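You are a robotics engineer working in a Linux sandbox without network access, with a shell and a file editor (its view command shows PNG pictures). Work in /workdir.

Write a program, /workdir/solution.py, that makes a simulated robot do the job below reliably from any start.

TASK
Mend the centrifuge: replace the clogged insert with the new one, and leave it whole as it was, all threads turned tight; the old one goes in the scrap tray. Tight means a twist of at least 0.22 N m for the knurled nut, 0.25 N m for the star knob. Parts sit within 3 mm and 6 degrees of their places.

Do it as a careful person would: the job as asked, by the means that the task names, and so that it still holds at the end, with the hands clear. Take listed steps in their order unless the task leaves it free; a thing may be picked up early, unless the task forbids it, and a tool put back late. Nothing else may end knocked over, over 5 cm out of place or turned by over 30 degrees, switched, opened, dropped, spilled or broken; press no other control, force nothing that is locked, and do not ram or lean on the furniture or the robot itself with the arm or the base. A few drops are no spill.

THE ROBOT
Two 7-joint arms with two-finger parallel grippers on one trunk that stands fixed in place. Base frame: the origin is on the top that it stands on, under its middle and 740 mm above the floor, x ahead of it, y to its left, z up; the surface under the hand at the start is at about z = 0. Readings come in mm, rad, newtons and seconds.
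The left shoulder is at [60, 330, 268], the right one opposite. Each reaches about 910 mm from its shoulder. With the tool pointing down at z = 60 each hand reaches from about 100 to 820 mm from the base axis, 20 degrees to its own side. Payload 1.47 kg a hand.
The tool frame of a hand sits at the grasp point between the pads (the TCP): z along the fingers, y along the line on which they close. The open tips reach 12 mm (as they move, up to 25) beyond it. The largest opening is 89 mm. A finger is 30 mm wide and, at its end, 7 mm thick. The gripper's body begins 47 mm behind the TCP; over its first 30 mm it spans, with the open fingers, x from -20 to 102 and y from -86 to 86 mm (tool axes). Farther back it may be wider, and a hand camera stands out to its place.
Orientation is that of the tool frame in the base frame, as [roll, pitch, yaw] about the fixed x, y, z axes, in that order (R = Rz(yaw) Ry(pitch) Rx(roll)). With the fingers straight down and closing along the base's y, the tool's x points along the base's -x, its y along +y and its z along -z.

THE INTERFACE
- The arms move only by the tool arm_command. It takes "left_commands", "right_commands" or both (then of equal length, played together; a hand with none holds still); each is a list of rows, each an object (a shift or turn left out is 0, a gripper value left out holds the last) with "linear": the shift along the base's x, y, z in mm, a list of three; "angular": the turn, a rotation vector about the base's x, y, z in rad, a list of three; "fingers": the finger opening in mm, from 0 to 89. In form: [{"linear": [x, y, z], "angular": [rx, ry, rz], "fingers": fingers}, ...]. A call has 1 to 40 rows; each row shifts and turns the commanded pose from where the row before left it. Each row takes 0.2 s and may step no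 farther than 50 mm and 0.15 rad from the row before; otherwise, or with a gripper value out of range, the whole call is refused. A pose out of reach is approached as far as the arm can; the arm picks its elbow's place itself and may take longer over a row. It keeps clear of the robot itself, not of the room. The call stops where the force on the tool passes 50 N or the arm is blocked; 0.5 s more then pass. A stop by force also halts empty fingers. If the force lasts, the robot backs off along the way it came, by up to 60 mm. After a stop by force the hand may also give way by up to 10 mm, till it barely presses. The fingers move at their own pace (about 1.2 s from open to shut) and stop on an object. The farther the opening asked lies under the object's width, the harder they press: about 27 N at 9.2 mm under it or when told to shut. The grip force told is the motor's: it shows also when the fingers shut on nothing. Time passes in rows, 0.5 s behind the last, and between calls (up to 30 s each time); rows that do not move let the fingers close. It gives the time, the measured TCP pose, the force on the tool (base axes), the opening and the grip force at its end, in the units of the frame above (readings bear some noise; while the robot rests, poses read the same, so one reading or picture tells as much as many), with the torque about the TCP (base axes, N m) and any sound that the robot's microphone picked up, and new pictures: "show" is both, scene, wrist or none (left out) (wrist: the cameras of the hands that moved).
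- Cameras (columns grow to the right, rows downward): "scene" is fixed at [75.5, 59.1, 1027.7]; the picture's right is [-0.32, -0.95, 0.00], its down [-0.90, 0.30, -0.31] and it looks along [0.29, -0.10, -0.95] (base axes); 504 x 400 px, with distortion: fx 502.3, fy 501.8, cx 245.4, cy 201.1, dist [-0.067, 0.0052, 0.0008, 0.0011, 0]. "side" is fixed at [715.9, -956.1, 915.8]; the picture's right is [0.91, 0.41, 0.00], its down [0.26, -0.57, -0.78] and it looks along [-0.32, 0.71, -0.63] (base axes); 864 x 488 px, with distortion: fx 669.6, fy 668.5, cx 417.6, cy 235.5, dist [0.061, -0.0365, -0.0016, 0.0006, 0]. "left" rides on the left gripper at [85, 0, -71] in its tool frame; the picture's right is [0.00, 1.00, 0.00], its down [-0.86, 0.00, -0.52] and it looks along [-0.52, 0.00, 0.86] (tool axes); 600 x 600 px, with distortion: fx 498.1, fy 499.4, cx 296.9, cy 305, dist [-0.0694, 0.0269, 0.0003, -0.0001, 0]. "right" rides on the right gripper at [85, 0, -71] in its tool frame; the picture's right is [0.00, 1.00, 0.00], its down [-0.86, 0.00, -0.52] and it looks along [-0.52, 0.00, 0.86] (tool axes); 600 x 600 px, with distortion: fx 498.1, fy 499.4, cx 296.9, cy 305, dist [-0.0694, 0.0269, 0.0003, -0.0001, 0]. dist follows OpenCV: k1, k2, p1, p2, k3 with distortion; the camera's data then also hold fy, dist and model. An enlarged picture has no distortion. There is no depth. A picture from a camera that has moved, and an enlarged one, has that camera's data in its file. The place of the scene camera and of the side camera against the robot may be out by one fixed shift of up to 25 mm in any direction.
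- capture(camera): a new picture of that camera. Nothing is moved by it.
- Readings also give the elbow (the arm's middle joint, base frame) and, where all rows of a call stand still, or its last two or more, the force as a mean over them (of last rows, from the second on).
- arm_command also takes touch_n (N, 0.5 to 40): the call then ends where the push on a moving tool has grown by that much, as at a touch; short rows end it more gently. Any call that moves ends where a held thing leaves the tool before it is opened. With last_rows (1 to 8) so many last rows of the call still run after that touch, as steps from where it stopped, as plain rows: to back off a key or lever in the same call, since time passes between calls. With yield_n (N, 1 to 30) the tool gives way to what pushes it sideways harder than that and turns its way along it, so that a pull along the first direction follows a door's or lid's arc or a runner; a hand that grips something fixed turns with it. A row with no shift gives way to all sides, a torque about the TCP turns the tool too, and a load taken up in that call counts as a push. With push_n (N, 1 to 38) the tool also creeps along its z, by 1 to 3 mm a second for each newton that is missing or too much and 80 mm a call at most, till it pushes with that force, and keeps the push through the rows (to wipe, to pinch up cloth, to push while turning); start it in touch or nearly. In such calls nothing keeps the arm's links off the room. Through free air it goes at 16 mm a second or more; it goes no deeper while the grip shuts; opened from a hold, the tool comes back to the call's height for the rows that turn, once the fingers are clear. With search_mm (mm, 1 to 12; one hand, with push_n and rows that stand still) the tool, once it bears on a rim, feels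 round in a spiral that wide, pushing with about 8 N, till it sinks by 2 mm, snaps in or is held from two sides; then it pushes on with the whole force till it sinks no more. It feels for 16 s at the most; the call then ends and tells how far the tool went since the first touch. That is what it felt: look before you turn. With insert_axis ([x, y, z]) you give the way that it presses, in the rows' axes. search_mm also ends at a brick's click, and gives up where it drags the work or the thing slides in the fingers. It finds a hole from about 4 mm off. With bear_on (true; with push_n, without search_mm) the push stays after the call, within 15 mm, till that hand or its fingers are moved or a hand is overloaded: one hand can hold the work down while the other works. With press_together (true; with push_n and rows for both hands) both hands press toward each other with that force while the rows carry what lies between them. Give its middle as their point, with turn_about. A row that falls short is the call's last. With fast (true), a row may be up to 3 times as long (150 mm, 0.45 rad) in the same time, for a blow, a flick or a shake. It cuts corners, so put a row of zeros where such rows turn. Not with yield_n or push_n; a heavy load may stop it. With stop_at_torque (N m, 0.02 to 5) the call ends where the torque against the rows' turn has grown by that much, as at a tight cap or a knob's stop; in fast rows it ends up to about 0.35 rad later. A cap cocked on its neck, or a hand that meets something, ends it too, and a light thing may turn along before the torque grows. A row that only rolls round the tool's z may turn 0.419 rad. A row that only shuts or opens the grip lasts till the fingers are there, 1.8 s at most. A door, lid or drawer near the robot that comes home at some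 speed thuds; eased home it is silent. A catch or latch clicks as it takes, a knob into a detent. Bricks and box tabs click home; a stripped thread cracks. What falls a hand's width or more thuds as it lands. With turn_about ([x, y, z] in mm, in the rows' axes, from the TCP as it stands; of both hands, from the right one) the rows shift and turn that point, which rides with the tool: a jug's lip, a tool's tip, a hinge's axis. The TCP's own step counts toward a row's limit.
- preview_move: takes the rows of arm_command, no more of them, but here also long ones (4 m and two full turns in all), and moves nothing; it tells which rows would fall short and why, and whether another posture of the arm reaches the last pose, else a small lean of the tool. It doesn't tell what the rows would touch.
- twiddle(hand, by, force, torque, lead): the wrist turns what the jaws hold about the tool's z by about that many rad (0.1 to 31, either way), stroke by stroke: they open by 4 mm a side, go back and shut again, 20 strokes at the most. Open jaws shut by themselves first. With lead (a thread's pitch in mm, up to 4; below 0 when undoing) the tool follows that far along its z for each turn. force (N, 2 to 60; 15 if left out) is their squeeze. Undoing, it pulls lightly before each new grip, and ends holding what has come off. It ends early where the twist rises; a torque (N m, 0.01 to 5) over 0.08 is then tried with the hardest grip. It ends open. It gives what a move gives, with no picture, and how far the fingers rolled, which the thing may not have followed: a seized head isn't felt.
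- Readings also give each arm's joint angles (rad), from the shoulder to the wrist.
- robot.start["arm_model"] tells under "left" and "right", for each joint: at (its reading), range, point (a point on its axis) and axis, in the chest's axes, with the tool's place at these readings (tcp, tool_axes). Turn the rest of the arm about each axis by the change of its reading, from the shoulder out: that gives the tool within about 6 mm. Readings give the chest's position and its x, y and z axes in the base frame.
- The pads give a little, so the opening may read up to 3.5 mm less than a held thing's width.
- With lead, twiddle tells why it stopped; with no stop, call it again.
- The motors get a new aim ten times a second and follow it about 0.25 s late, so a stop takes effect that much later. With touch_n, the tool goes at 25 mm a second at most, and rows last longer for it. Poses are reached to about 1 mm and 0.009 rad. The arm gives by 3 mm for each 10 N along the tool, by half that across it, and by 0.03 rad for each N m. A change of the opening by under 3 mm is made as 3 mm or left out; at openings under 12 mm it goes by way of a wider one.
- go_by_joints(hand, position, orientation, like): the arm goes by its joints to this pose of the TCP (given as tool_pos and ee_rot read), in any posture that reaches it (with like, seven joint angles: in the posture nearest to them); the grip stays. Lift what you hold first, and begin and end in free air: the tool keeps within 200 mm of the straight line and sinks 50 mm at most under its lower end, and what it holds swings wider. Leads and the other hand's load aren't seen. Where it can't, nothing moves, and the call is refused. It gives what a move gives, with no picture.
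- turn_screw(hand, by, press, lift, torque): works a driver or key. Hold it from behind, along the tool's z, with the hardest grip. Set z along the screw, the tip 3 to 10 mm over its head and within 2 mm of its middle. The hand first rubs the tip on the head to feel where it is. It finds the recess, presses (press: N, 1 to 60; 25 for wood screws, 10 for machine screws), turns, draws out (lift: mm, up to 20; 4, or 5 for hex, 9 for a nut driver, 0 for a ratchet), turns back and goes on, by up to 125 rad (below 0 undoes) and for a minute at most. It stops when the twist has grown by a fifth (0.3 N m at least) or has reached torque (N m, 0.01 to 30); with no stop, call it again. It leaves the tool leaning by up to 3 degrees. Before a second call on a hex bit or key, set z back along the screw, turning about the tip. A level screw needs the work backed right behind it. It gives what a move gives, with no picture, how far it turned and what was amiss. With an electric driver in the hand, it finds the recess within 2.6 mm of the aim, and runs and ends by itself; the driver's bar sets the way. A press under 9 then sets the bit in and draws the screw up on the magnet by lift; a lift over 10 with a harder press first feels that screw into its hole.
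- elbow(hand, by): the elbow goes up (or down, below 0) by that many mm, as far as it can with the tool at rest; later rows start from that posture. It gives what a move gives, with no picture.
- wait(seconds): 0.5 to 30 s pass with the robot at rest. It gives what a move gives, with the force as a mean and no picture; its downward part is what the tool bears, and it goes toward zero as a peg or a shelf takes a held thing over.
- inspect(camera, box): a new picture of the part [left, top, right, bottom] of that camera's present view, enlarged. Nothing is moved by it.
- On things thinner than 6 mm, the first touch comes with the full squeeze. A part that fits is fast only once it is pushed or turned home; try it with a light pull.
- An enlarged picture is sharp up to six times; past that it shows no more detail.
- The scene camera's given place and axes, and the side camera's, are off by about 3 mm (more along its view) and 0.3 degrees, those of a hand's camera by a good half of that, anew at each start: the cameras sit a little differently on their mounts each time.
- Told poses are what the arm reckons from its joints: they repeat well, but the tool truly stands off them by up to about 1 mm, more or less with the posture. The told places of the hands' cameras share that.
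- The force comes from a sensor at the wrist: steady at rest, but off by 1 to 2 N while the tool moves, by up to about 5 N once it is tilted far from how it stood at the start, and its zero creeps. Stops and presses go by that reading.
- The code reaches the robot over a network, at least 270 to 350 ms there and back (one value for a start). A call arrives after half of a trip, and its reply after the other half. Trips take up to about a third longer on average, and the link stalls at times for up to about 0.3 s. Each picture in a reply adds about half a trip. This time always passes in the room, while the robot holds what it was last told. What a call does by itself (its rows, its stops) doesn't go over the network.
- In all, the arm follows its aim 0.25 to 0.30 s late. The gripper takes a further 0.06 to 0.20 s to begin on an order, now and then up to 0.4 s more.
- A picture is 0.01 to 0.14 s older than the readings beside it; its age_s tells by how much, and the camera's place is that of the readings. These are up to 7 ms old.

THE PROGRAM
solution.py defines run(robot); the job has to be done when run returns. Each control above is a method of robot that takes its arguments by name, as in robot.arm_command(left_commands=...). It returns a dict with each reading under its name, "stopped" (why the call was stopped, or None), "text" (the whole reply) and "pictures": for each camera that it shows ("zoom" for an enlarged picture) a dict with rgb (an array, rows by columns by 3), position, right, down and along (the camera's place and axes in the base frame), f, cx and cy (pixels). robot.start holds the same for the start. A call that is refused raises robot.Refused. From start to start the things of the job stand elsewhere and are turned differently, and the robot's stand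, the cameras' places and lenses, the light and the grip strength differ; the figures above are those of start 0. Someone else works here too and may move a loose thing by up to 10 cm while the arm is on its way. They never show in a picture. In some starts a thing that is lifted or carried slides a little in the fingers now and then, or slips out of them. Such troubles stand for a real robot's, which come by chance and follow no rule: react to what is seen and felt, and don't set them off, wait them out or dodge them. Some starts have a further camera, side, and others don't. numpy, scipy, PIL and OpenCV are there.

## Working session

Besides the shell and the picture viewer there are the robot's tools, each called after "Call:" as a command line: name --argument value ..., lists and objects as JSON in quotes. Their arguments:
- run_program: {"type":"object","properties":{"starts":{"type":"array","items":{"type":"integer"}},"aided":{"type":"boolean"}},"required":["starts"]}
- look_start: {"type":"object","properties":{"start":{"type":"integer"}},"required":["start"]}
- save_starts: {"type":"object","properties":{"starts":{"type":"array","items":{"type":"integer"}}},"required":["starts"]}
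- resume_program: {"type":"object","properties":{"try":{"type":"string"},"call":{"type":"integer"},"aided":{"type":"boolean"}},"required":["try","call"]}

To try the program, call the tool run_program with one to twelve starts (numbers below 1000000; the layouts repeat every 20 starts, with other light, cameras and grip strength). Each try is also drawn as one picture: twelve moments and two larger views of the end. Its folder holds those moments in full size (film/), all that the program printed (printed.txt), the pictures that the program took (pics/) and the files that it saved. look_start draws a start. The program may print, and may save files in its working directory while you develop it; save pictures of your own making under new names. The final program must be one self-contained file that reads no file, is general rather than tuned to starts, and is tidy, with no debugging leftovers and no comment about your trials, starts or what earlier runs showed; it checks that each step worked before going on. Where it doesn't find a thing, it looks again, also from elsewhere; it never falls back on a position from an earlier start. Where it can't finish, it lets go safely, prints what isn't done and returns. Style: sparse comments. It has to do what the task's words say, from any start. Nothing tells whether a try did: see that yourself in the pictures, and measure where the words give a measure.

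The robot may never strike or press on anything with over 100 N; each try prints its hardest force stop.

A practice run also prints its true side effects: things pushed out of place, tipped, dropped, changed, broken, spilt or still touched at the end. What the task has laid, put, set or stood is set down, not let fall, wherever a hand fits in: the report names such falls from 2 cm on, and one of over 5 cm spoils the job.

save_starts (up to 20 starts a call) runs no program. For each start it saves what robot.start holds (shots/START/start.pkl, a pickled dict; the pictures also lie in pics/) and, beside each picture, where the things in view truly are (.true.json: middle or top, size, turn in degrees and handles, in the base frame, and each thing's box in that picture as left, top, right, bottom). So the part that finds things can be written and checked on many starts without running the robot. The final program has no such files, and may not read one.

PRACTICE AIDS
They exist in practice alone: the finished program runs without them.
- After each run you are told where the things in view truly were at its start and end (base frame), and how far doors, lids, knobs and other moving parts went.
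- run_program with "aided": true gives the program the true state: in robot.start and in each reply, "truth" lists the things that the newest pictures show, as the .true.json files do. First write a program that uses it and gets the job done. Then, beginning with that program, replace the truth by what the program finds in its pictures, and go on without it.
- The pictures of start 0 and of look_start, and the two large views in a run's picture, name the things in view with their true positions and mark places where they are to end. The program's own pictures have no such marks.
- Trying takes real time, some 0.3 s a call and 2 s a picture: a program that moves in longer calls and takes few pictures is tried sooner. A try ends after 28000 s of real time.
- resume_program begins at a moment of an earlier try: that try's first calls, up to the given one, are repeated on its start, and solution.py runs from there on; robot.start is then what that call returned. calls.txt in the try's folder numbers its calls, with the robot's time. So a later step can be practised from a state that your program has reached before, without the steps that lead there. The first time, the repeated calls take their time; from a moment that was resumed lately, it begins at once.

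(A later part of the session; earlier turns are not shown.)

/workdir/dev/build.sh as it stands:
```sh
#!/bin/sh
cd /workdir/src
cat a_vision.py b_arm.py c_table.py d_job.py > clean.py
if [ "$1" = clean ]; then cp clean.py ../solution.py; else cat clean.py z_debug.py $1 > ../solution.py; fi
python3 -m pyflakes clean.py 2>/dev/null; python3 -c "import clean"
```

```bash
cd /workdir; cat src/b_arm.py; cat src/z_debug.py src/z_exp.py
```

```text
# ---------------------------------------------------------------- arms

class Mishap(Exception):
    """A step went wrong; it may be tried again after a new look."""


class Failure(Exception):
    """The job cannot be carried on."""


def orient(azimuth, tilt=0.0):
    """Tool axes. The camera trails the azimuth; a tilt leans the fingers toward it, camera underneath."""
    return Rotation.from_euler("yz", [-tilt, azimuth], degrees=True).as_matrix() @ np.diag([-1.0, 1.0, -1.0])


def heading(degrees):
    angle = np.radians(degrees)
    return np.stack([np.cos(angle), np.sin(angle), 0 * angle], axis=-1)


def pointing(azimuth, tilt):
    return heading(azimuth) * np.sin(np.radians(tilt)) - UP * np.cos(np.radians(tilt))


def nearest(angle, to, period=360.0):
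    return to + (angle - to + period / 2) % period - period / 2


def gripper_points(opening):
    """Points that fill out the gripper, its camera and the wrist, in tool axes."""
    tip, half = finger_reach(opening), opening / 2
    boxes = [(-15, 15, half + 13, tip - 42, tip), (-20, 20, half + 42, -80, tip - 42), (-36, 36, 45, -150, -80),
             (-58, -30, 25, -120, -83), (33, 85, 20, -120, -90), (69, 108, 24, -98, -82), (85, 98, 24, -80, -67),
             (-48, 48, 48, -300, -150)]
    points = []
    for x0, x1, y, z0, z1 in boxes:
        steps = [np.linspace(a, b, int((b - a) / 12) + 2) for a, b in ((x0, x1), (-y, y), (z0, z1))]
        grid = np.stack(np.meshgrid(*steps), axis=-1).reshape(-1, 3)
        points.append(grid[((grid == grid.min(axis=0)) | (grid == grid.max(axis=0))).any(axis=1)])
    return np.vstack(points)


class Hand:
    def __init__(self, robot, side):
        self.robot, self.side = robot, side
        self.sign = 1 if side == "left" else -1
        self.shoulder = np.array([60.0, 330.0 * self.sign, 268.0])
        self.reading = robot.start
        self.mount = np.zeros(3)
        self.load = self.hold = self.grasp = None
        self.azimuth = self.neutral(self.position) + self.wrist
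        self.resync()

    def read(self, name):
        return np.array(self.reading[f"{self.side}_{name}"], float)

    @property
    def position(self):
        return self.read("tool_pos")

    @property
    def axes(self):
        return Rotation.from_euler("xyz", self.read("ee_rot")).as_matrix()

    @property
    def opening(self):
        return float(self.read("opening"))

    @property
    def wrist(self):
        """The last joint's angle, counted like the azimuth."""
        return self.sign * np.degrees(self.read("joint angles")[6])

    @property
    def carried(self):
        """Where the held part is, by the last look at it."""
        return Pose(self.position + self.axes @ self.hold.foot, self.axes @ self.hold.axes)

    def carry(self, part, pose):
        self.load, self.hold = part, Pose((pose.foot - self.position) @ self.axes, self.axes.T @ pose.axes)

    def load_at(self, tilt):
        """How the held part would lie about the TCP at azimuth zero."""
        axes = orient(0, tilt)
        return Pose(axes @ self.hold.foot, axes @ self.hold.axes)

    def level_load(self):
        """Plans to stand the held part, or let it tip onto its foot; failing that, to lay it on its side."""
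        shape, axis = self.load.shape, self.hold.axes[:, 2]
        tilt = np.degrees(np.arctan2(-axis[0], -axis[2]))
        if abs(tilt) > 45 + 0.7 * np.degrees(np.arctan2(shape.radius, shape.height / 2)):
            tilt -= 90 * np.sign(tilt)
        grasp = replace(self.grasp, low=0, tilt=float(np.clip(tilt, -45, 45)))
        self.grasp = replace(grasp, low=max(-shape.extent(self.load_at(grasp.tilt))[0] - grasp.height, 0))

    def bearing(self, point):
        return np.degrees(np.arctan2(point[..., 1] - self.shoulder[1], point[..., 0] - self.shoulder[0]))

    def neutral(self, point):
        """The azimuth that has the wrist in mid-range."""
        return self.bearing(point) + 180 * self.sign

    def reaches(self, tcp, azimuth, tilt):
        along = pointing(azimuth, tilt)
        way = tcp - 247 * along - self.shoulder
        lengthwise = (way * along).sum(axis=-1)
        across = np.sqrt((way ** 2).sum(axis=-1) - lengthwise ** 2)
        return (np.hypot(across - 76, lengthwise) < 615) & (np.hypot(way[..., 0], way[..., 1]) > 170)

    def points(self, opening=None):
        """The gripper and its load, in tool axes."""
        points = gripper_points(self.opening if opening is None else opening)
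        if self.load:
            shape = self.load.shape
            hull = [r * heading(a) + z * UP for a in range(0, 360, 20) for r in (shape.radius, shape.radius / 2)
                    for z in (0, shape.height / 2, shape.height)]
            points = np.vstack([points, self.hold.place(np.array(hull))])
        return points

    def resync(self):
        axes = self.axes
        self.azimuth = nearest(np.degrees(np.arctan2(-axes[0, 1], axes[1, 1])), self.azimuth)
        self.tilt = np.degrees(np.arctan2(-axes[2, 0], -axes[2, 2]))
        self.aim = axes

    def send(self, rows, **options):
        """Plays rows; tells whether all of them ran."""
        for i in range(0, len(rows), 40):
            self.reading = self.robot.arm_command(**{f"{self.side}_commands": rows[i:i + 40]}, **options)
            if self.reading["stopped"]:
                break
        if self.load and self.opening < self.grasp.width - 6:
            part, self.load = self.load, None
            part.pose = self.carried
            self.azimuth = self.neutral(self.position) + self.wrist
            self.resync()
            raise Mishap(f"the {part.name} slipped out of the fingers")
        return not self.reading["stopped"]

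    def rows(self, poses, step=45.0, turn=8.0):
        rows, last, aim = [], np.r_[self.position, self.azimuth, self.tilt], self.aim
        for pose in poses:
            way = np.r_[pose] - last
            count = int(max(np.linalg.norm(way[:3]) / step, np.hypot(*way[3:]) / turn)) + 1
            for i in range(1, count + 1):
                axes = orient(*(last + way * i / count)[3:])
                vector = Rotation.from_matrix(axes @ aim.T).as_rotvec()
                rows.append({"linear": (way[:3] / count).tolist(), "angular": vector.tolist()})
                aim = axes
            last = last + way
        return rows

    def can_follow(self, poses):
        rows = self.rows(poses[:1] + poses[:0:-max(len(poses) // 12, 1)][::-1], 400, 60)
        return "every row is in reach" in self.robot.preview_move(**{f"{self.side}_commands": rows})["text"]

    def follow(self, poses, fingers=None, step=45.0):
        """Goes through poses of (position, azimuth, tilt) in free air."""
        rows = self.rows(poses, step)
        if fingers is not None:
            rows[0]["fingers"] = fingers
        done = self.send(rows + [{}])
        goal, self.azimuth, self.tilt = poses[-1]
        self.aim = orient(self.azimuth, self.tilt)
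        astray = Rotation.from_matrix(self.axes @ self.aim.T).magnitude()
        if not done or astray > 0.04 or np.linalg.norm(self.position - goal) > 8:
            self.azimuth = self.neutral(self.position) + self.wrist
            self.resync()
            raise Mishap(f"the {self.side} arm did not arrive")

    def go(self, goal, step=45.0):
        self.follow([(goal, self.azimuth, self.tilt)], step=step)

    def settle(self, goal):
        """A fine correction that gives up where it meets something."""
        for slack in (0.6, 0.9):
            way = goal - self.position
            count = int(np.linalg.norm(way) / 5) + 1
            if np.linalg.norm(way) > slack and not self.send([{"linear": (way / count).tolist()}] * count + [{}], touch_n=5):
                return

    def raise_elbow(self):
        """Slanted grasps leave the elbow swung out, which costs reach."""
        aside = heading(self.bearing(self.position - 247 * self.axes[:, 2]) + 90)
        if abs(aside @ (self.read("elbow") - self.shoulder)) > 60:
            with suppress(self.robot.Refused):
                self.reading = self.robot.elbow(hand=self.side, by=150)

    def unwind(self):
        """Takes the arm back to its plain posture if the shoulder has wound round; tells whether it had."""
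        if abs(self.read("joint angles")[2]) < 1.0:
            return False
        self.feel(450, 15)
        bearing = self.bearing(self.position)
        goal = at(self.shoulder + 400 * heading(bearing), 450)
        angles = Rotation.from_matrix(orient(self.neutral(goal))).as_euler("xyz")
        with suppress(self.robot.Refused):
            self.reading = self.robot.go_by_joints(hand=self.side, position=goal.tolist(), orientation=angles.tolist(),
                                                   like=[-self.sign * np.radians(bearing), -0.2, 0, 1.8, 0, 1.6, 0])
            self.azimuth = self.neutral(goal)
            self.resync()
        return True

    def feel(self, z, force, slow=()):
        """Goes straight to height z unless it touches something; it creeps through the height bands in slow."""
        here, sign = self.position[2], np.sign(z - self.position[2])
        rows = []
        while sign * (z - here) > 0.05:
            ahead = [sign * ((low if sign > 0 else high) - here) for low, high in slow]
            creep = any(low - 0.1 <= here <= high + 0.1 for low, high in slow)
            length = min([1.5 if creep else 20.0, abs(z - here)] + [a for a in ahead if a > 0.1])
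            rows.append({"linear": [0, 0, sign * length]})
            here += sign * length
        return self.send(rows, touch_n=force) if rows else True

    def roll(self, degrees, rise=0.0, pace=23.0, **options):
        """Turns about the upright while rising by so much; tells whether it got to the end."""
        if abs(degrees) < 1:
            return True
        count = int(abs(degrees) / pace) + 1
        row = {"linear": [0, 0, rise / count], "angular": [0, 0, np.radians(degrees / count)]}
        start = self.wrist
        try:
            done = self.send([row] * count, **options)
        except self.robot.Refused:
            if pace <= 8:
                raise
            return self.roll(degrees, rise, 8.0, **options)
        if not done:
            yaw = np.degrees(np.arctan2(-self.axes[0, 1], self.axes[1, 1]))
            degrees = nearest(yaw, self.azimuth + self.wrist - start) - self.azimuth
        self.azimuth += degrees
        self.aim = spin(degrees) @ self.aim
        return done

    def rest(self):
        self.send([{}] * 3)

    def fingers(self, opening):
        self.send([{"fingers": float(opening)}])

    def close_on(self, part, pose):
        self.fingers(0)
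        if not -3.5 < self.opening - self.grasp.width < (8 if part.shape is KNOB else 2.5):
            raise Mishap(f"the fingers missed the {part.name}")
        self.carry(part, pose)

    def release(self, opening):
        self.load = None
        self.fingers(opening)

    def look(self):
        picture = self.robot.capture(camera=self.side)["pictures"][self.side]
        return View(picture, self.position, self.axes, self.opening, self.mount)


# ================= DEBUG
import traceback, time as _time, pickle as _pickle, sys as _sys
_LOG = open("log.txt", "w")
_S = {"t": 0, "n": 0, "truth": {}, "views": []}
def _r(a, k=1): return np.round(np.array(a, float), k).tolist()
def log(*a):
    _LOG.write("%.0f #%d " % (_S["t"], _S["n"]) + " ".join(str(x) for x in a) + "\n"); _LOG.flush()
class _Robot:
    def __init__(s, r): s.r = r; s.start = r.start; s.Refused = r.Refused
    def __getattr__(s, k):
        f = getattr(s.r, k)
        def call(**kw):
            try: out = f(**kw)
            except s.r.Refused as e:
                log("REFUSED", k, str(e)[:200]); raise
            _S["n"] += 1; _S["t"] = out.get("t", _S["t"]); who = "<".join(_sys._getframe(i).f_code.co_name for i in (2, 3, 4))
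            if k == "arm_command":
                side = "left" if "left_commands" in kw else "right"
                extra = [l for l in out["text"].split("\n") if not l.startswith(("left", "right", "chest", "t:", "stopped"))]
                log(" ", side[0], who, len(kw[side + "_commands"]), out[side + "_tool_pos"], "q7 %.0f" % np.degrees(out[side + "_joint angles"][6]), *(["q", np.degrees(out[side + "_joint angles"][:5]).round().astype(int).tolist()] if "attempt" in who else []), "F", out[side + "_contact_force"], "Tz", out[side + "_ft_torque"][2],
                    "w", out[side + "_opening"], out[side + "_gripper_force"], (out["stopped"] or "")[:90], extra or "")
            elif k == "go_by_joints": log("  JOINTS", out["stopped"], np.degrees(out[kw["hand"] + "_joint angles"]).round())
            elif k == "elbow": log("  elbow", out[kw["hand"] + "_elbow"], out[kw["hand"] + "_tool_pos"])
            elif k == "preview_move" and "every row is in reach" not in out["text"]: log("  preview", out["text"][:260].replace("\n", " "))
            elif k == "capture":
                _S["cap"] = _S["n"]
                _S["truth"] = {t["name"]: t for t in out.get("truth", []) if "centre" in t}
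            return out
        return call
def _fmt(x):
    if isinstance(x, Part): return x.name
    if isinstance(x, Pose): return "P(%s y%.0f l%.0f s%.2f)" % (_r(x.foot, 2), x.yaw, x.lean, x.support)
    if isinstance(x, Hand): return x.side
    if isinstance(x, Grasp): return "G(%.0f %.1f t%.0f)" % (x.width, x.low, x.tilt)
    if isinstance(x, (float, np.floating)): return "%.1f" % x
    if isinstance(x, np.ndarray) and x.size < 5: return str(_r(x))
    if isinstance(x, (bool, int, str, type(None), np.bool_)): return str(x)
    if isinstance(x, Lathe) or x is TRAY: return next(k for k, v in globals().items() if v is x)
    return "."
def _wrap(owner, name, enter=True):
    f = getattr(owner, name) if owner else globals()[name]
    static = owner and isinstance(owner.__dict__[name], staticmethod)
    def g(*a, **k):
        args = [_fmt(x) for x in a]
        if enter: log(">", name, *[x for x in args if x != "."])
        try: out = f(*a, **k)
        except (Mishap, Failure) as e:
            log("!", name, e); raise
        if out is not None or not enter: log("<", name, *([] if enter else [x for x in args if x != "."]), "=", _fmt(out))
        return out
    if owner: setattr(owner, name, staticmethod(g) if static else g)
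    else: globals()[name] = g
for _n in "survey plan pick_up set_down take_off put_on unscrew start_thread screw_down park scrap shift install recover search stand fetch give_up set_free".split():
    if hasattr(Job, _n): _wrap(Job, _n)
for _n in "travel find_knob find_tray find_upright find_on_spindle is_threaded examine".split():
    if hasattr(Job, _n): _wrap(Job, _n, False)
_wrap(None, "calibrate", False)
_look = Hand.look
def _look2(self):
    v = _look(self); v.number = _S["cap"]
    _S["views"].append(dict(n=v.number, side=self.side, tcp=v.tcp, tool=v.tool, opening=v.opening, told=v.told, mount=self.mount.copy(), truth=_S["truth"], fits=[]))
    return v
Hand.look = _look2
def _fit_logger(f, held):
    def g(views, shape, pose, *a, **k):
        out = f(views, shape, pose, *a, **k)
        who = _sys._getframe(1).f_code.co_name
        if who.startswith("sight"):
            log("  ", who, _fmt(shape), _fmt(out), "d", _r(out.foot - pose.foot, 2))
            names = {KNOB: "knob", COVER: "outer", COLLAR: "collar", NUT: "nut", BOWL: "rotor", CONE: "cone", INSERT: "insert"}
            mid = out.place(shape.height / 2 * UP)
            ts = [(np.linalg.norm(np.array(t["centre"]) - mid), n, t) for n, t in _S["truth"].items() if names.get(shape, "?") in n]
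            if ts:
                _, n, t = min(ts, key=lambda x: x[0]); log("      truth", n, "err", _r(mid - np.array(t["centre"])))
            _S["views"][-1]["fits"].append((_sys._getframe(2).f_code.co_name, who, _fmt(shape), pose.foot, pose.axes, out.foot, out.axes, out.support))
        return out
    return g
_fallen = match_fallen
def match_fallen(views, shape, spot, reach):
    out = _fallen(views, shape, spot, reach)
    log("   fallen", len(views), _r(spot, 0), _fmt(out), "truth", [(t["centre"], t["tilt"]) for t in _S["truth"].values() if gap(t["centre"], spot) < 40 and "tray" not in t["name"]])
    return out
match, match_held = _fit_logger(match, False), _fit_logger(match_held, True)
_run = run
def run(robot):
    _init = Job.__init__
    def init(self, r): _init(self, r); _S["job"] = self
    Job.__init__ = init
    try: _run(_Robot(robot))
    except Exception:
        log(traceback.format_exc()); print(traceback.format_exc()[-700:])
    j = _S["job"]
    log("mount", _r(j.hand.mount, 2), "axis", j.table.axis)
    _pickle.dump(dict(views=_S["views"], fixed=j.table.fixed.astype(np.int16), mount=j.hand.mount, axis=j.table.axis), open("dump.pkl", "wb"))
    print("t", _S["t"])


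def _exp(self):
    hand, table = self.hand, self.table
    rng = np.random.default_rng(int(abs(hand.position).sum() * 10))
    self.stow(self.helper); self.persist(self.survey); self.plan()
    for k, part in enumerate(self.stack + [self.old]):
        self.persist(lambda p: hand.load or self.take_off(p), part)
        relief = table.relief([part]); grasp = hand.grasp
        spot = self.spots(part, [(hand, grasp)], relief)[0]
        mode = int(rng.integers(3))
        if mode == 1:
            spot = table.tray.place(np.array([75 + rng.uniform(-.8, .8) * part.shape.radius, rng.uniform(-50, 50), 0]) @ spin(90 * rng.integers(4)))
        azs = table.azimuths(hand, spot + 100 * UP, grasp, relief) + [hand.neutral(spot)]
        tilt = grasp.tilt if mode < 2 else (-40.0 if grasp.tilt else rng.choice([-50.0, 50.0]))
        if not self.travel(hand, [(grasp.tcp(spot + 130 * UP, a), a) for a in azs], tilt): log("no travel")
        hand.load = None
        v = unit(np.r_[rng.normal(size=2), 0]) * 25
        if mode == 0: hand.send([{"linear": (-v).tolist()}] * 2 + [{"linear": (1.8 * v).tolist(), "fingers": grasp.width + 12}] + [{"linear": (1.8 * v).tolist()}] * 2 + [{}] * 3)
        else: hand.fingers(grasp.width + 12); hand.rest()
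        part.pose = None
        log("DROP", part.name, mode)
        for xy in (spot, spot + [-70, 70, 0]):
            self.overlook(xy)
        t = [t for n, t in _S["truth"].items() if n == part.name]
        print(part.name, mode, t and (_r(t[0]["centre"], 0), _r(np.array(t[0]["centre"]) - spot, 0)))
        part.pose = upright(at(t[0]["centre"], 0)) if t else None
    for spot in self.SURVEY: self.overlook(spot)
Job.run = _exp
```

```bash
cd /workdir; cat src/a_vision.py
```

```text
"""Strips the oil centrifuge, swaps its clogged insert for the new one and builds it up again."""
import copy
from contextlib import suppress
from dataclasses import dataclass, replace
from itertools import product

import cv2
import numpy as np
from scipy.ndimage import maximum_filter1d
from scipy.spatial.transform import Rotation

UP = np.array([0.0, 0.0, 1.0])
SPINDLE_TIP, NUT_SEAT, COVER_SEAT, KNOB_SEAT, PITCH, TRAY_FLOOR = 185.0, 122.0, 28.0, 169.0, 1.5, 4.0


def unit(v):
    return v / np.maximum(np.linalg.norm(v, axis=-1, keepdims=True), 1e-9)


def at(xy, z):
    return np.array([xy[0], xy[1], z], float)


def gap(a, b):
    return float(np.hypot(a[0] - b[0], a[1] - b[1]))


def spin(degrees):
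    return Rotation.from_euler("z", degrees, degrees=True).as_matrix()


def finger_reach(opening):
    """How far the fingertips stand beyond the TCP."""
    return np.sqrt(55.0 ** 2 - (35.465 - (89 - opening) / 2) ** 2) - 30.04


# ---------------------------------------------------------------- shapes

class Lathe:
    """A turned part, given by its section: (radius, height) corners, anticlockwise."""
    turns = (0,)

    def __init__(self, corners, chamfer=0.5):
        corners = np.array(corners, float)
        section, self.creases = [], []
        for last, here, following in zip(np.roll(corners, 1, axis=0), corners, np.roll(corners, -1, axis=0)):
            a, b = unit(here - last), unit(following - here)
            if a[0] * b[1] - a[1] * b[0] > 0 and a @ b < 0.5 and here[0] > 1:
                self.creases.append(len(section))
                section += [here - chamfer * a, here + chamfer * b]
            else:
                section.append(here)
        self.section = np.array(section)
        self.sides = np.roll(self.section, -1, axis=0) - self.section
        self.normals = unit(self.sides[:, ::-1] * [1, -1])
        self.radius, self.height = corners.max(axis=0)
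        grid = np.zeros((int(self.height * 4) + 12, int(self.radius * 4) + 12), np.uint8)
        cv2.fillPoly(grid, [np.int32(np.round(self.section * 4)) + [0, 4]], 1)
        self.grid = cv2.erode(grid, np.ones((4, 4), np.uint8))

    def extent(self, pose):
        """The heights of its lowest and its highest point."""
        middles = pose.foot[2] + self.section[:, 1] * pose.axes[2, 2]
        rims = self.section[:, 0] * np.sin(np.radians(pose.lean))
        return (middles - rims).min(), (middles + rims).max()

    def hides(self, points, eye):
        steps = np.arange(1.0, 2 * self.radius + self.height, 1.0)[:, None]
        way = points[:, None] + steps * unit(eye - points)[:, None]
        row = np.clip(way[..., 2] * 4 + 5, 0, self.grid.shape[0] - 1).astype(int)
        col = np.clip(np.hypot(way[..., 0], way[..., 1]) * 4 + 1, 0, self.grid.shape[1] - 1).astype(int)
        return self.grid[row, col].any(axis=1)

    def edges(self, eye, step):
        """Point, tangent and weight, a row for each, along the outline and the creases seen from eye."""
        far, bearing = max(np.hypot(eye[0], eye[1]), 1e-6), np.arctan2(eye[1], eye[0])
        rows = []

        def ring(r, z, normals, keep, weight):
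            a = np.linspace(0, 2 * np.pi, int(2 * np.pi * r / step) + 6, endpoint=False)
            a = a[keep(*[n[0] * (far * np.cos(a) - r) + n[1] * (eye[2] - z) > 0 for n in normals])] + bearing
            one = np.ones(len(a))
            rows.append(np.c_[r * np.cos(a), r * np.sin(a), z * one, -np.sin(a), np.cos(a), 0 * one, weight * one])

        for i, (r, z) in enumerate(self.section):
            before, after, side = self.normals[i - 1], self.normals[i], self.sides[i]
            if before[0] * after[1] - before[1] * after[0] > 0 and r > 1:
                ring(r, z, (before, after), np.not_equal, 1.0)
            if 0.5 <= before @ after < 0.6 and i not in self.creases and i - 1 not in self.creases:
                ring(r, z, (before, after), np.logical_and, 0.4)
            if i in self.creases:
                ring(*(self.section[i] + side / 2), (before, self.normals[(i + 1) % len(self.normals)]),
                     np.logical_and, 0.4)
            level = (after[0] * r + after[1] * (z - eye[2])) / (after[0] * far) if after[0] > 0.05 else 2
            for a in (bearing + np.arccos(level), bearing - np.arccos(level)) if abs(level) < 1 else ():
                plane = np.array([[np.cos(a), np.sin(a), 0], UP])
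                start, run = [r, z] @ plane, side @ plane
                count = int(np.linalg.norm(np.cross(run, unit(eye - start))) / step + 0.5)
                share = (np.arange(count)[:, None] + 0.5) / max(count, 1)
                rows.append(np.c_[start + share * run, np.tile(unit(run), (count, 1)), np.ones(count)])
        rows = np.vstack(rows)
        return rows[~self.hides(rows[:, :3], eye)]


class Star(Lathe):
    """The knob: six chamfered lobes on a hub."""
    turns = range(-30, 30, 10)

    def __init__(self):
        super().__init__([(5, 0), (14.5, 0), (14.5, 9), (22, 9), (22, 22), (0, 22), (0, 16), (5, 16)])
        self.radius = 24.5
        self.profile = [(-1.0, 9.1), (0, 10.1), (0, 20.3), (-1.7, 21.9)]

    def edges(self, eye, step):
        a = np.linspace(0, 2 * np.pi, 6 * int(28 / step + 1), endpoint=False)
        rim = (22.1 + 2.4 * np.cos(6 * a))[:, None] * np.c_[np.cos(a), np.sin(a), 0 * a]
        along = unit(np.roll(rim, -1, axis=0) - np.roll(rim, 1, axis=0))
        out = np.cross(along, UP)
        rings = [rim + inset * out + z * UP for inset, z in self.profile]
        faces = [-UP, out - UP, out, out + UP, UP]

        def facing(k, ring):
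            return (faces[k] * (eye - ring)).sum(axis=1) > 0

        rows = super().edges(eye, step)
        rows = [rows[np.hypot(rows[:, 0], rows[:, 1]) < 15]]
        for k, ring in enumerate(rings):
            rows.append(np.c_[ring, along, np.ones(len(a))][facing(k, ring) != facing(k + 1, ring)])
        for k in (0, 2):
            ring = (rings[k] + rings[k + 1]) / 2
            rows.append(np.c_[ring, along, np.full(len(a), 0.15)][facing(k, ring) & facing(k + 2, ring)])
        return np.vstack(rows)


class Box:
    def __init__(self, length, width, height, wall):
        self.half, self.height, self.wall = np.array([length, width]) / 2, height, wall
        self.radius = np.hypot(*self.half)
        self.turns = range(0, 90 if length == width else 180, 5)

    def edges(self, eye, step):
        rows = []
        for k in range(4):
            turn, out, half = spin(90 * k), self.half[k % 2], self.half[1 - k % 2]
            s = np.arange(-half + step, half - step / 2, 2 * step)
            one = np.ones(len(s))
            for x, z in ((out, 0 if eye @ turn[:, 0] > out else self.height), (out - self.wall, self.height)):
                rows.append(np.c_[np.c_[x * one, s, z * one] @ turn.T, one[:, None] * turn[:, 1], one])
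        return np.vstack(rows)


KNOB = Star()
COVER = Lathe([(46, 0), (48, 0), (48, 111.5), (47.2, 114.3), (44.8, 118), (40.5, 122), (23, 124), (21, 126),
               (21, 141), (6.5, 141), (6.5, 120), (38, 117), (46, 105)])
COLLAR = Lathe([(7, 0), (14.5, 0), (14.5, 12.2), (7, 12.2)])
NUT = Lathe([(11.1, 0), (18.7, 0), (18.7, 13), (11.1, 13)])
BOWL = Lathe([(34.5, 0), (36.5, 0), (36.5, 62.3), (35.5, 65.3), (32.5, 69.8), (28, 73), (20, 75), (18, 77),
              (18, 84), (11.3, 84), (11.3, 70), (28, 69), (34, 60)])
CONE = Lathe([(28, 0), (30, 0), (30, 1.6), (15, 11.6), (15, 22), (12.2, 22), (12.2, 11)], 0.3)
INSERT = Lathe([(11.5, 0), (32, 0), (32, 40.2), (30, 40.2), (30, 3), (14.45, 3), (14.45, 54), (11.5, 54)])
BASE = Lathe([(0, 0), (50, 0), (50, 28), (13, 45), (6, SPINDLE_TIP), (0, SPINDLE_TIP)])
TRAY, PLATE = Box(150, 150, 30, 2), Box(158, 122, 6, 0)


# ---------------------------------------------------------------- pictures

@dataclass
class Pose:
    foot: np.ndarray
    axes: np.ndarray
    support: float = 0.0

    @property
    def lean(self):
        return float(np.degrees(np.arccos(np.clip(self.axes[2, 2], -1, 1))))

    @property
    def yaw(self):
        return float(np.degrees(np.arctan2(self.axes[1, 0], self.axes[0, 0])))

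    def place(self, points):
        return self.foot + points @ self.axes.T

    def own(self, points):
        return (points - self.foot) @ self.axes


def upright(foot, yaw=0.0):
    return Pose(np.array(foot, float), spin(yaw))


class View:
    """A picture of a hand camera. mount is the camera's shift from its told place, in tool axes."""
    BINS = 12

    def __init__(self, picture, tcp, tool, opening, mount):
        self.rgb = np.asarray(picture["rgb"])
        self.size = np.array(self.rgb.shape[1::-1])
        u, _, v = np.linalg.svd(np.array([picture[k] for k in ("right", "down", "along")], float))
        self.axes = u @ v
        self.told = np.array(picture["position"], float)
        self.focal = np.array([picture["f"], picture.get("fy", picture["f"])], float)
        self.centre = np.array([picture["cx"], picture["cy"]], float)
        self.dist = np.array(picture.get("dist", np.zeros(5)), float)
        self.tcp, self.tool, self.opening, self.mount = tcp, tool, opening, mount
        self.smooth = cv2.GaussianBlur(np.sqrt(self.rgb.astype(np.float32) / 255), (0, 0), 0.8)
        self.covered = self.finger_mask()
        logs = np.log(cv2.GaussianBlur(self.rgb.astype(np.float32), (0, 0), 1.5) + 8)
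        self.warmth, self.green = logs[..., 0] - logs[..., 2], logs[..., 1] - (logs[..., 0] + logs[..., 2]) / 2
        self.oriented = []

    @property
    def eye(self):
        return self.told + self.tool @ self.mount

    def project(self, points):
        local = (points - self.eye) @ self.axes.T
        depth = np.maximum(local[..., 2], 1e-3)
        x, y = np.clip(local[..., 0] / depth, -1.5, 1.5), np.clip(local[..., 1] / depth, -1.5, 1.5)
        k1, k2, p1, p2, _ = self.dist
        r2 = x * x + y * y
        scale = 1 + r2 * (k1 + k2 * r2)
        bent = np.stack([x * scale + 2 * p1 * x * y + p2 * (r2 + 2 * x * x),
                         y * scale + 2 * p2 * x * y + p1 * (r2 + 2 * y * y)], axis=-1)
        return bent * self.focal + self.centre

    def on_level(self, pixels, z):
        matrix = np.array([[self.focal[0], 0, self.centre[0]], [0, self.focal[1], self.centre[1]], [0, 0, 1]])
        flat = cv2.undistortPoints(np.array(pixels, float).reshape(-1, 1, 2), matrix, self.dist).reshape(-1, 2)
        rays = np.c_[flat, np.ones(len(flat))] @ self.axes
        return self.eye + rays * ((z - self.eye[2]) / np.minimum(rays[:, 2:], -0.05))

    def outline_mask(self, points, grow=0):
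        mask = np.zeros(self.rgb.shape[:2], np.uint8)
        hull = cv2.convexHull(np.int32(np.round(self.project(points))))
        cv2.fillConvexPoly(mask, hull, 1)
        if grow:
            cv2.polylines(mask, [hull], True, 1, 2 * grow)
        return mask > 0

    def without(self, shape, pose):
        """The same view with a thing in the foreground blanked out."""
        other = copy.copy(self)
        other.covered = self.covered | self.outline_mask(self.edges_of(shape, pose, 6)[0], 4)
        return other

    def finger_mask(self):
        mask = np.zeros(self.rgb.shape[:2], bool)
        inner, tip = self.opening / 2, finger_reach(self.opening)
        for width, end in ((7, tip), (13, tip - 12), (40, tip - 42)):
            for side in (1, -1):
                corners = np.array([(x, side * y, z) for x in (-15, 15) for y in (inner, inner + width)
                                    for z in (end, -45)])
                mask |= self.outline_mask(self.tcp + corners @ self.tool.T, 2)
        return mask

    def lookup(self, points, border=3):
        """Pixel rows and columns of points, and which of them are in sight."""
        pixels = self.project(points)
        inside = ((pixels > border) & (pixels < self.size - 1 - border)).all(axis=-1)
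        col, row = np.moveaxis(np.clip(pixels + 0.5, 0, self.size - 1).astype(np.int32), -1, 0)
        return row, col, inside & ~self.covered[row, col]

    def change_since(self, earlier):
        """The pixels that differ from an earlier view from about the same place; shadows count for less."""
        grid = np.dstack(np.meshgrid(*map(np.arange, self.size)))
        same = np.float32(earlier.project(self.on_level(grid, 0))).reshape(grid.shape)
        ratio = np.log((self.smooth + 0.05) / (cv2.remap(earlier.smooth, same, None, cv2.INTER_LINEAR) + 0.05))
        ratio = cv2.GaussianBlur(ratio - np.median(ratio, axis=(0, 1)), (0, 0), 1.5)
        shared = ((same > 2) & (same < self.size - 3)).all(axis=2) & ~self.covered & ~earlier.covered
        return shared & (np.ptp(ratio, axis=2) + 0.3 * np.abs(ratio.mean(axis=2)) > 0.1)

    def blobs(self, mask, shape):
        """The places on the table where a mask has a patch of about a shape's size."""
        size = max(shape.radius, shape.height / 2) * self.focal[0] / self.eye[2]
        inner, outer = [cv2.GaussianBlur(np.float32(mask), (0, 0), k * size) for k in (0.5, 1.3)]
        score = inner - outer
        peaks = np.argwhere((score == cv2.dilate(score, np.ones((int(size), int(size))))) & (score > 0.18))
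        return [self.on_level(peak[::-1], 0.8 * shape.radius)[0] for peak in sorted(peaks, key=lambda p: -score[tuple(p)])]

    def edge_maps(self):
        """Edge strength, 0 to 1, for each direction of the edge's normal."""
        if not self.oriented:
            gx, gy = [cv2.Sobel(self.smooth, cv2.CV_32F, *d, scale=1 / 8) for d in ((1, 0), (0, 1))]
            xx, xy, yy = [cv2.GaussianBlur((a * b).mean(axis=2), (0, 0), 1.0) for a, b in ((gx, gx), (gx, gy), (gy, gy))]
            maps = []
            for a in np.arange(self.BINS) * np.pi / self.BINS:
                c, s = np.cos(a), np.sin(a)
                across = np.sqrt(np.maximum(xx * c * c + 2 * xy * c * s + yy * s * s, 0))
                along = np.sqrt(np.maximum(xx * s * s - 2 * xy * c * s + yy * c * c, 0))
                strength = np.maximum(across - 1.5 * along, 0) ** 2
                maps.append(np.float32(strength / (strength + 0.006 ** 2)))
            self.oriented.append(np.array(maps))
        return self.oriented[0]

    def bins(self, normals):
        return np.int32(np.round(np.arctan2(normals[:, 1], normals[:, 0]) * self.BINS / np.pi)) % self.BINS

    def edges_of(self, shape, pose, spacing):
        """A shape's edge points, about spacing pixels apart, their normals in the picture and weights."""
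        eye = pose.own(self.eye)
        step = spacing * np.linalg.norm(eye - shape.height / 2 * UP) / self.focal[0]
        rows = shape.edges(eye, max(step, 0.7))
        if pose.lean > 20:  # rings seen edge on would count many times over
            rows = rows[np.unique(self.project(pose.place(rows[:, :3])) // spacing @ [1, 4096], return_index=True)[1]]
        points = pose.place(rows[:, :3])
        run = unit(self.project(points + 0.1 * rows[:, 3:6] @ pose.axes.T) - self.project(points))
        return points, run[:, ::-1] * [1, -1], rows[:, 6]

    def nearest_edges(self, pixels, normals, span):
        """Distance along each normal to the best edge within span pixels, and that edge's strength."""
        offsets = np.arange(-span - 1, span + 1.01, 0.5)
        line = pixels[:, None] + offsets[:, None] * normals[:, None]
        tangents = (normals[:, ::-1] * [1, -1])[:, None]
        profile = sum(cv2.remap(self.smooth, np.float32(line + t * tangents), None, cv2.INTER_CUBIC,
                                borderMode=cv2.BORDER_REPLICATE) for t in (-2, -1, 0, 1, 2)) / 5
        slope = np.sqrt(((profile[:, 2:] - profile[:, :-2]) ** 2).mean(axis=2))
        left, middle, right = slope[:, :-2], slope[:, 1:-1], slope[:, 2:]
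        offsets = offsets[2:-2]
        peaks = np.sqrt(middle) * ((middle >= left) & (middle >= right)) * np.exp(-(offsets / span) ** 2)
        best = np.arange(len(pixels)), peaks.argmax(axis=1)
        bend = np.minimum(left[best] - 2 * middle[best] + right[best], -1e-9)
        strength = (middle[best] * (peaks[best] > 0)) ** 2
        fine = np.clip(0.25 * (left[best] - right[best]) / bend, -0.25, 0.25)
        return offsets[best[1]] + fine, strength / (strength + 0.006 ** 2)


def support(view, shape, pose):
    """How well a shape's edges show in the picture, 0 to 1, and the share of them that is in sight."""
    points, normals, _ = view.edges_of(shape, pose, 4)
    row, col, seen = view.lookup(points, 5)
    if seen.sum() < 8:
        return 0.0, 0.0
    slack = min(0.4 * view.focal[0] / np.linalg.norm(points.mean(axis=0) - view.eye), 3)
    row, col, normals = row[seen], col[seen], normals[seen]
    shown = [view.edge_maps()[view.bins(normals), row + dy, col + dx]
             for dx, dy in (np.int32(np.round(k * slack * normals)).T for k in (-1, 0, 1))]
    return float(np.max(shown, axis=0).mean()), float(seen.mean())


def sweep(view, shape, pose, reach, count=1, plane=np.eye(3)[:2]):
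    """The best places for a shape that is shifted in a plane by up to reach; the best comes first."""
    maps = view.edge_maps()
    pixel = np.linalg.norm(pose.place(shape.height / 2 * UP) - view.eye) / view.focal[0]
    step, tile = 2.0 * pixel, min(reach, 50 * pixel) + 1e-3
    s = np.arange(-tile, tile, step)
    shifts = np.array([(x, y) for x in s for y in s]) @ plane
    rings = np.ceil(reach / tile / 2 - 0.5)
    tiles = 2 * tile * np.arange(-rings, rings + 1)
    found = []
    for corner in np.array([(x, y) for x in tiles for y in tiles]) @ plane:
        base = replace(pose, foot=pose.foot + corner)
        astray = np.abs(view.project(base.place(shape.height / 2 * UP)) - view.centre).max()
        if np.linalg.norm(corner) > reach + tile or astray > 0.6 * view.size[0]:
            continue
        points, normals, _ = view.edges_of(shape, base, max(4.0, shape.radius / pixel / 6))
        row, col, seen = view.lookup(points + shifts[:, None])
        score = np.where(seen, maps[view.bins(normals), row, col], 0.15).mean(axis=1)
        score[np.linalg.norm(shifts + corner, axis=1) > reach + step] = 0
        for _ in range(min(count, 3)):
            i = score.argmax()
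            found.append(Pose(base.foot + shifts[i], pose.axes, float(score[i])))
            score[np.linalg.norm(shifts - shifts[i], axis=1) < 5 * step] = 0
    return sorted(found, key=lambda f: -f.support)[:count]


def residuals(view, shape, pose, span):
    """Edge misses in pixels, their weights, and their change with a shift and a turn of the shape."""
    points, normals, weights = view.edges_of(shape, pose, 4)
    seen = view.lookup(points)[2]
    points, normals, weights = points[seen], normals[seen], weights[seen]
    if not len(points):
        return np.zeros(0), np.zeros(0), np.zeros((0, 6))
    pixels = view.project(points)
    miss, strength = view.nearest_edges(pixels, normals, span)
    shift = np.stack([((view.project(points + 0.1 * e) - pixels) * normals).sum(axis=1) / 0.1 for e in np.eye(3)], 1)
    turn = np.cross(points - pose.place(shape.height / 2 * UP), shift)
    return miss, weights * strength / (1 + (miss / (0.4 * span)) ** 2), np.c_[shift, turn]


def solve(miss, weight, change, damping):
    return np.linalg.solve(change.T @ (change * weight[:, None]) + np.diag(damping), change.T @ (weight * miss))


def refine(views, shape, pose, free="xy", spans=(8, 6, 4, 4, 3, 3, 3)):
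    """Fits a shape to the edges in the views. free: shifts x, y, z and turns a, b, c about those axes."""
    columns = ["xyzabc".index(k) for k in free]
    for span in spans:
        miss, weight, change = map(np.concatenate, zip(*[residuals(v, shape, pose, span) for v in views]))
        move = np.zeros(6)
        move[columns] = solve(miss, weight, change[:, columns], np.array([1, 1, 1, 400, 400, 400])[columns])
        middle = pose.place(shape.height / 2 * UP) + move[:3]
        axes = Rotation.from_rotvec(move[3:]).as_matrix() @ pose.axes
        pose = Pose(middle - axes[:, 2] * shape.height / 2, axes)
    marks = np.array([support(v, shape, pose) for v in views])
    share = marks[:, 1].sum()
    return replace(pose, support=float(marks.prod(axis=1).sum() / max(share, 0.6)))


def calibrate(views, knob):
    """Finds the camera's mount, the centrifuge's axis and the knob's angle from views all round it."""
    mount, foot, yaw = views[0].mount, knob.foot.copy(), knob.yaw
    for span in (12, 8, 6, 4, 4, 3, 3, 3):
        fits = []
        for view in views:
            knob = upright(foot, yaw)
            for shown, shape, pose in ((view, KNOB, knob), (view.without(KNOB, knob), COVER, upright(at(foot, COVER_SEAT)))):
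                miss, weight, change = residuals(shown, shape, pose, span)
                fits.append((miss, weight, np.c_[-change[:, :3] @ view.tool, change[:, :2], change[:, 5]]))
        move = solve(*map(np.concatenate, zip(*fits)), [2, 2, 2, 1, 1, 400])
        mount += move[:3]
        foot[:2] += move[3:5]
        yaw += np.degrees(move[5])
    return refine(views, KNOB, upright(foot, yaw), "c", (3,))


def match(views, shape, pose, reach, free="xy", plane=np.eye(3)[:2], count=3):
    """The best fit of a shape within reach of a pose; the first view leads."""
    guesses = [guess for turn in shape.turns
               for guess in sweep(views[0], shape, replace(pose, axes=pose.axes @ spin(turn)), reach, count, plane)]
    guesses = sorted(guesses, key=lambda guess: -guess.support)[:count]
    free += "c" if len(shape.turns) > 1 else ""
    return max([refine(views, shape, guess, free) for guess in guesses] or [replace(pose, support=0.0)],
               key=lambda fit: fit.support)


def match_fallen(views, shape, spot, reach):
    """The best fit of a part that has come to rest near a spot on the floor, whichever way up."""
    fits = []
    for lean in (0, 30, 90) if shape in (NUT, COLLAR) else (0, 30, 90, 130, 180):
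        guesses = []
        for toward, turn in product(range(0, 360, 15) if lean % 180 else [0], shape.turns[::2]):
            pose = Pose(np.zeros(3), Rotation.from_euler("zyz", [turn, lean, toward], degrees=True).as_matrix())
            pose.foot = spot - at(pose.place(shape.height / 2 * UP), shape.extent(pose)[0])
            guesses += sweep(views[0], shape, pose, reach)
        for guess in sorted(guesses, key=lambda guess: -guess.support)[:3]:
            fit = refine(views, shape, guess, "xyzabc", (10, 8, 8, 6, 6, 4, 4, 3, 3, 3))
            sunk = spot[2] - shape.extent(fit)[0]
            if sunk > 2:
                fit = refine(views, shape, replace(fit, foot=fit.foot + sunk * UP))
            fits.append((fit.support - 0.03 * max(sunk - 2, 0) + 0.02 * (fit.lean < 10), fit))
    return max(fits or [(0, upright(spot))], key=lambda entry: entry[0])[1]


def match_held(view, shape, pose, grip):
    """The fit of a held part, which may have slid along the pads or swung about the height grip."""
    plane, pivot = view.tool.T[[0, 2]], pose.place(grip * UP)
    fits = [refine([view], shape, pose, "xyz"), match([view], shape, pose, 16, "xyz", plane, 4)]
    for swing in range(-72, 73, 12) if max(fit.support for fit in fits) < 0.8 else ():
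        turn = Rotation.from_rotvec(np.radians(swing) * view.tool[:, 1]).as_matrix()
        fit = match([view], shape, Pose(pivot + turn @ (pose.foot - pivot), turn @ pose.axes), 8, "xyzab", plane, 1)
        if fit.axes[:, 2] @ pose.axes[:, 2] < np.cos(np.radians(6)):
            fits.append(replace(fit, support=fit.support - 0.1))
    return max(fits, key=lambda fit: fit.support - 0.01 * np.linalg.norm(fit.place(grip * UP) - pivot))
```

```bash
cd /workdir; dev/build.sh
```

```text
(no output)
```

Call:
run_program --starts '[43,41,56]'

```text
start 43: the program ran to its end; ended at 1234 s after 505 calls; force stops 0; side effects: none; picture: runs/021_start43/film.png
truly, at the start (base frame, mm): new insert middle [325.0, 173.0, 27.0], turned -113.0 degrees; outer cover middle [220.0, 100.0, 99.0], turned -90.0 degrees; star knob middle [220.0, 100.0, 180.0], turned -90.0 degrees; scrap tray top [170.0, -140.0, 4.0], turned -105.0 degrees; leaflet middle [504.0, 252.0, 133.0], turned -93.0 degrees; turbo kit box middle [760.0, 520.0, 60.0], turned 83.0 degrees
truly, at the end (base frame, mm): new insert middle [220.0, 100.0, 67.0], turned -15.0 degrees; outer cover middle [220.0, 100.0, 99.0], turned -90.0 degrees; star knob middle [220.0, 100.0, 180.0], turned 91.0 degrees; clogged insert middle [168.0, -140.0, 31.0], turned -84.0 degrees; scrap tray top [170.0, -140.0, 4.0], turned -105.0 degrees; rotor liner box middle [510.0, -320.0, 35.0], turned -76.0 degrees
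The centrifuge is mended.
t 1233.5

start 41: the program ran to its end; ended at 1128 s after 503 calls; force stops 0; side effects: none; picture: runs/021_start41/film.png
truly, at the start (base frame, mm): new insert middle [207.0, 212.0, 27.0], turned -10.0 degrees; outer cover middle [370.0, 50.0, 99.0], turned -90.0 degrees; star knob middle [370.0, 50.0, 180.0], turned -90.0 degrees; scrap tray top [391.0, -257.0, 4.0], turned -90.0 degrees; leaflet middle [562.0, 333.0, 133.0], turned -81.0 degrees; scrap tray middle [391.0, -257.0, 15.0], turned -90.0 degrees
truly, at the end (base frame, mm): new insert middle [370.0, 50.0, 67.0], turned 11.0 degrees; outer cover middle [370.0, 50.0, 99.0], turned 13.0 degrees; star knob middle [370.0, 50.0, 180.0], turned 72.0 degrees; clogged insert middle [393.0, -258.0, 31.0], turned -128.0 degrees; scrap tray top [391.0, -257.0, 4.0], turned -90.0 degrees
the outer cover is not where it was; looking again
The centrifuge is mended.
t 1128.3

start 56: the program ran to its end; ended at 2404 s after 954 calls; force stops 0; side effects: none; picture: runs/021_start56/film.png
truly, at the start (base frame, mm): new insert middle [302.0, 309.0, 27.0], turned -17.0 degrees; outer cover middle [370.0, 150.0, 99.0], turned -90.0 degrees; star knob middle [370.0, 150.0, 180.0], turned -90.0 degrees; scrap tray top [216.0, -196.0, 4.0], turned -72.0 degrees
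truly, at the end (base frame, mm): new insert middle [370.0, 150.0, 67.0], turned 22.0 degrees; rotor cover middle [370.0, 150.0, 80.0], turned -97.0 degrees; thrust collar middle [451.0, -50.0, 6.0], turned -111.0 degrees; outer cover middle [225.0, 1.0, 71.0], turned -83.0 degrees; knurled nut middle [349.0, -100.0, 7.0], turned 172.0 degrees; star knob middle [200.0, 125.0, 11.0], turned -167.0 degrees; clogged insert middle [218.0, -196.0, 31.0], turned -91.0 degrees; scrap tray top [216.0, -196.0, 4.0], turned -72.0 degrees
the knurled nut slipped out of the fingers; looking again
the new insert slipped out of the fingers; looking again
the rotor cover slipped out of the fingers; looking again
the knurled nut does not go on; looking again
the knurled nut does not get tight; looking again
the right arm did not arrive; looking again
the knurled nut does not go on; looking again
the knurled nut slipped out of the fingers; looking again
the knurled nut does not get tight; looking again
the right arm did not arrive; looking again
the knurled nut does not go on; looking again
the knurled nut does not get tight; looking again
the right arm did not arrive; looking again
Stopped: the right arm did not arrive. Not done: fit the knurled nut, fit the thrust collar, fit the outer cover, fit the star knob
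t 2404.2
```

```bash
cd /workdir; grep -n -E "^[0-9]+ #[0-9]+ (>|!)" runs/021_start56/log.txt | cut -c1-120 | sed -n 1,140p
```

```text
4:8 #3 > survey
34:68 #32 > plan
35:68 #32 > park star knob
36:68 #32 > take_off star knob
42:78 #37 > unscrew star knob
88:176 #79 > stand right G(42 3.4 t0)
89:176 #79 > set_down right
97:192 #86 > set_free star knob G(42 3.4 t0)
98:192 #86 > park outer cover
99:192 #86 > take_off outer cover
107:206 #93 > stand right G(42 129.4 t0)
108:206 #93 > set_down right
116:218 #100 > set_free outer cover G(42 129.4 t0)
117:218 #100 > park thrust collar
118:218 #100 > take_off thrust collar
126:230 #107 > stand right G(29 1.8 t0)
127:230 #107 > set_down right
135:242 #114 > set_free thrust collar G(29 1.8 t0)
136:242 #114 > park knurled nut
137:242 #114 > take_off knurled nut
142:250 #118 > unscrew knurled nut
187:343 #158 > stand right G(37 2.8 t0)
188:343 #158 > set_down right
190:348 #160 ! travel the knurled nut slipped out of the fingers
191:348 #160 ! set_down the knurled nut slipped out of the fingers
192:348 #160 ! stand the knurled nut slipped out of the fingers
193:348 #160 ! park the knurled nut slipped out of the fingers
194:348 #160 > recover knurled nut
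197:351 #162 > search knurled nut
214:374 #179 > park knurled nut
215:374 #179 > set_free knurled nut G(37 2.8 t0)
216:374 #179 > park rotor cover
217:374 #179 > take_off rotor cover
225:389 #186 > stand right G(36 78.8 t0)
226:389 #186 > set_down right
234:402 #193 > set_free rotor cover G(36 78.8 t0)
235:402 #193 > park separator cone
236:402 #193 > take_off separator cone
247:424 #203 > stand right G(30 12.4 t45)
248:424 #203 > set_down right
256:440 #210 > set_free separator cone G(30 12.4 t45)
257:440 #210 > scrap clogged insert
258:440 #210 > take_off clogged insert
269:462 #220 > set_down right
281:486 #231 > install new insert
282:486 #231 > fetch new insert G(64 11.0 t45)
283:486 #231 > set_free new insert G(64 11.0 t45)
284:486 #231 > pick_up right new insert G(64 11.0 t45)
297:510 #242 > put_on new insert
299:514 #244 ! travel the new insert slipped out of the fingers
300:514 #244 ! put_on the new insert slipped out of the fingers
301:514 #244 ! install the new insert slipped out of the fingers
302:514 #244 > recover new insert
305:518 #246 > search new insert
321:542 #262 > install new insert
322:542 #262 > fetch new insert G(64 11.0 t45)
323:542 #262 > set_free new insert G(64 11.0 t45)
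324:542 #262 > pick_up right new insert G(64 11.0 t45)
337:566 #273 > put_on new insert
349:602 #283 > install separator cone
350:602 #283 > fetch separator cone G(30 12.4 t45)
351:602 #283 > set_free separator cone G(30 12.4 t45)
352:602 #283 > pick_up right separator cone G(30 12.4 t45)
364:620 #293 > put_on separator cone
376:647 #303 > install rotor cover
377:647 #303 > fetch rotor cover G(36 78.8 t0)
378:647 #303 > set_free rotor cover G(36 78.8 t0)
379:647 #303 > pick_up right rotor cover G(36 78.8 t0)
390:665 #313 ! pick_up the rotor cover slipped out of the fingers
391:665 #313 ! fetch the rotor cover slipped out of the fingers
392:665 #313 ! install the rotor cover slipped out of the fingers
393:665 #313 > recover rotor cover
396:669 #315 > search rotor cover
412:691 #331 > install rotor cover
413:691 #331 > fetch rotor cover G(36 78.8 t0)
414:691 #331 > set_free rotor cover G(36 78.8 t0)
415:691 #331 > pick_up right rotor cover G(36 78.8 t0)
427:706 #341 > put_on rotor cover
438:734 #350 > install knurled nut
439:734 #350 > fetch knurled nut G(37 2.8 t0)
440:734 #350 > set_free knurled nut G(37 2.8 t0)
441:734 #350 > pick_up right knurled nut G(37 2.8 t0)
452:754 #359 > put_on knurled nut
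460:775 #365 > start_thread knurled nut
490:835 #389 > stand right G(37 2.8 t0)
491:835 #389 > set_down right
499:855 #396 ! install the knurled nut does not go on
500:855 #396 > recover knurled nut
503:858 #398 > search knurled nut
520:879 #415 > install knurled nut
521:879 #415 > fetch knurled nut G(37 2.8 t0)
522:879 #415 > set_free knurled nut G(37 2.8 t0)
523:879 #415 > pick_up right knurled nut G(37 2.8 t0)
534:898 #424 > put_on knurled nut
542:916 #430 > start_thread knurled nut
552:932 #437 > screw_down knurled nut
652:1268 #536 ! screw_down the knurled nut does not get tight
653:1268 #536 ! install the knurled nut does not get tight
654:1268 #536 > recover knurled nut
657:1277 #539 ! travel the right arm did not arrive
658:1277 #539 ! recover the right arm did not arrive
659:1277 #539 > recover knurled nut
664:1280 #543 > install knurled nut
665:1280 #543 > fetch knurled nut G(37 2.8 t0)
666:1280 #543 > put_on knurled nut
674:1297 #549 > start_thread knurled nut
704:1357 #573 > stand right G(37 2.8 t0)
705:1357 #573 > set_down right
713:1377 #580 ! install the knurled nut does not go on
714:1377 #580 > recover knurled nut
717:1380 #582 > search knurled nut
734:1403 #599 > install knurled nut
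735:1403 #599 > fetch knurled nut G(37 2.8 t0)
736:1403 #599 > set_free knurled nut G(37 2.8 t0)
737:1403 #599 > pick_up right knurled nut G(37 2.8 t0)
751:1425 #611 > put_on knurled nut
753:1427 #613 ! travel the knurled nut slipped out of the fingers
754:1427 #613 ! put_on the knurled nut slipped out of the fingers
755:1427 #613 ! install the knurled nut slipped out of the fingers
756:1427 #613 > recover knurled nut
759:1430 #615 > search knurled nut
775:1450 #631 > install knurled nut
776:1450 #631 > fetch knurled nut G(37 2.8 t0)
777:1450 #631 > set_free knurled nut G(37 2.8 t0)
778:1450 #631 > pick_up right knurled nut G(37 2.8 t0)
790:1470 #641 > put_on knurled nut
798:1489 #647 > start_thread knurled nut
808:1504 #654 > screw_down knurled nut
908:1841 #753 ! screw_down the knurled nut does not get tight
909:1841 #753 ! install the knurled nut does not get tight
910:1841 #753 > recover knurled nut
913:1849 #756 ! travel the right arm did not arrive
914:1849 #756 ! recover the right arm did not arrive
915:1849 #756 > recover knurled nut
920:1852 #760 > install knurled nut
921:1852 #760 > fetch knurled nut G(37 2.8 t0)
922:1852 #760 > put_on knurled nut
930:1870 #766 > start_thread knurled nut
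960:1928 #790 > stand right G(37 2.8 t0)
961:1928 #790 > set_down right
```

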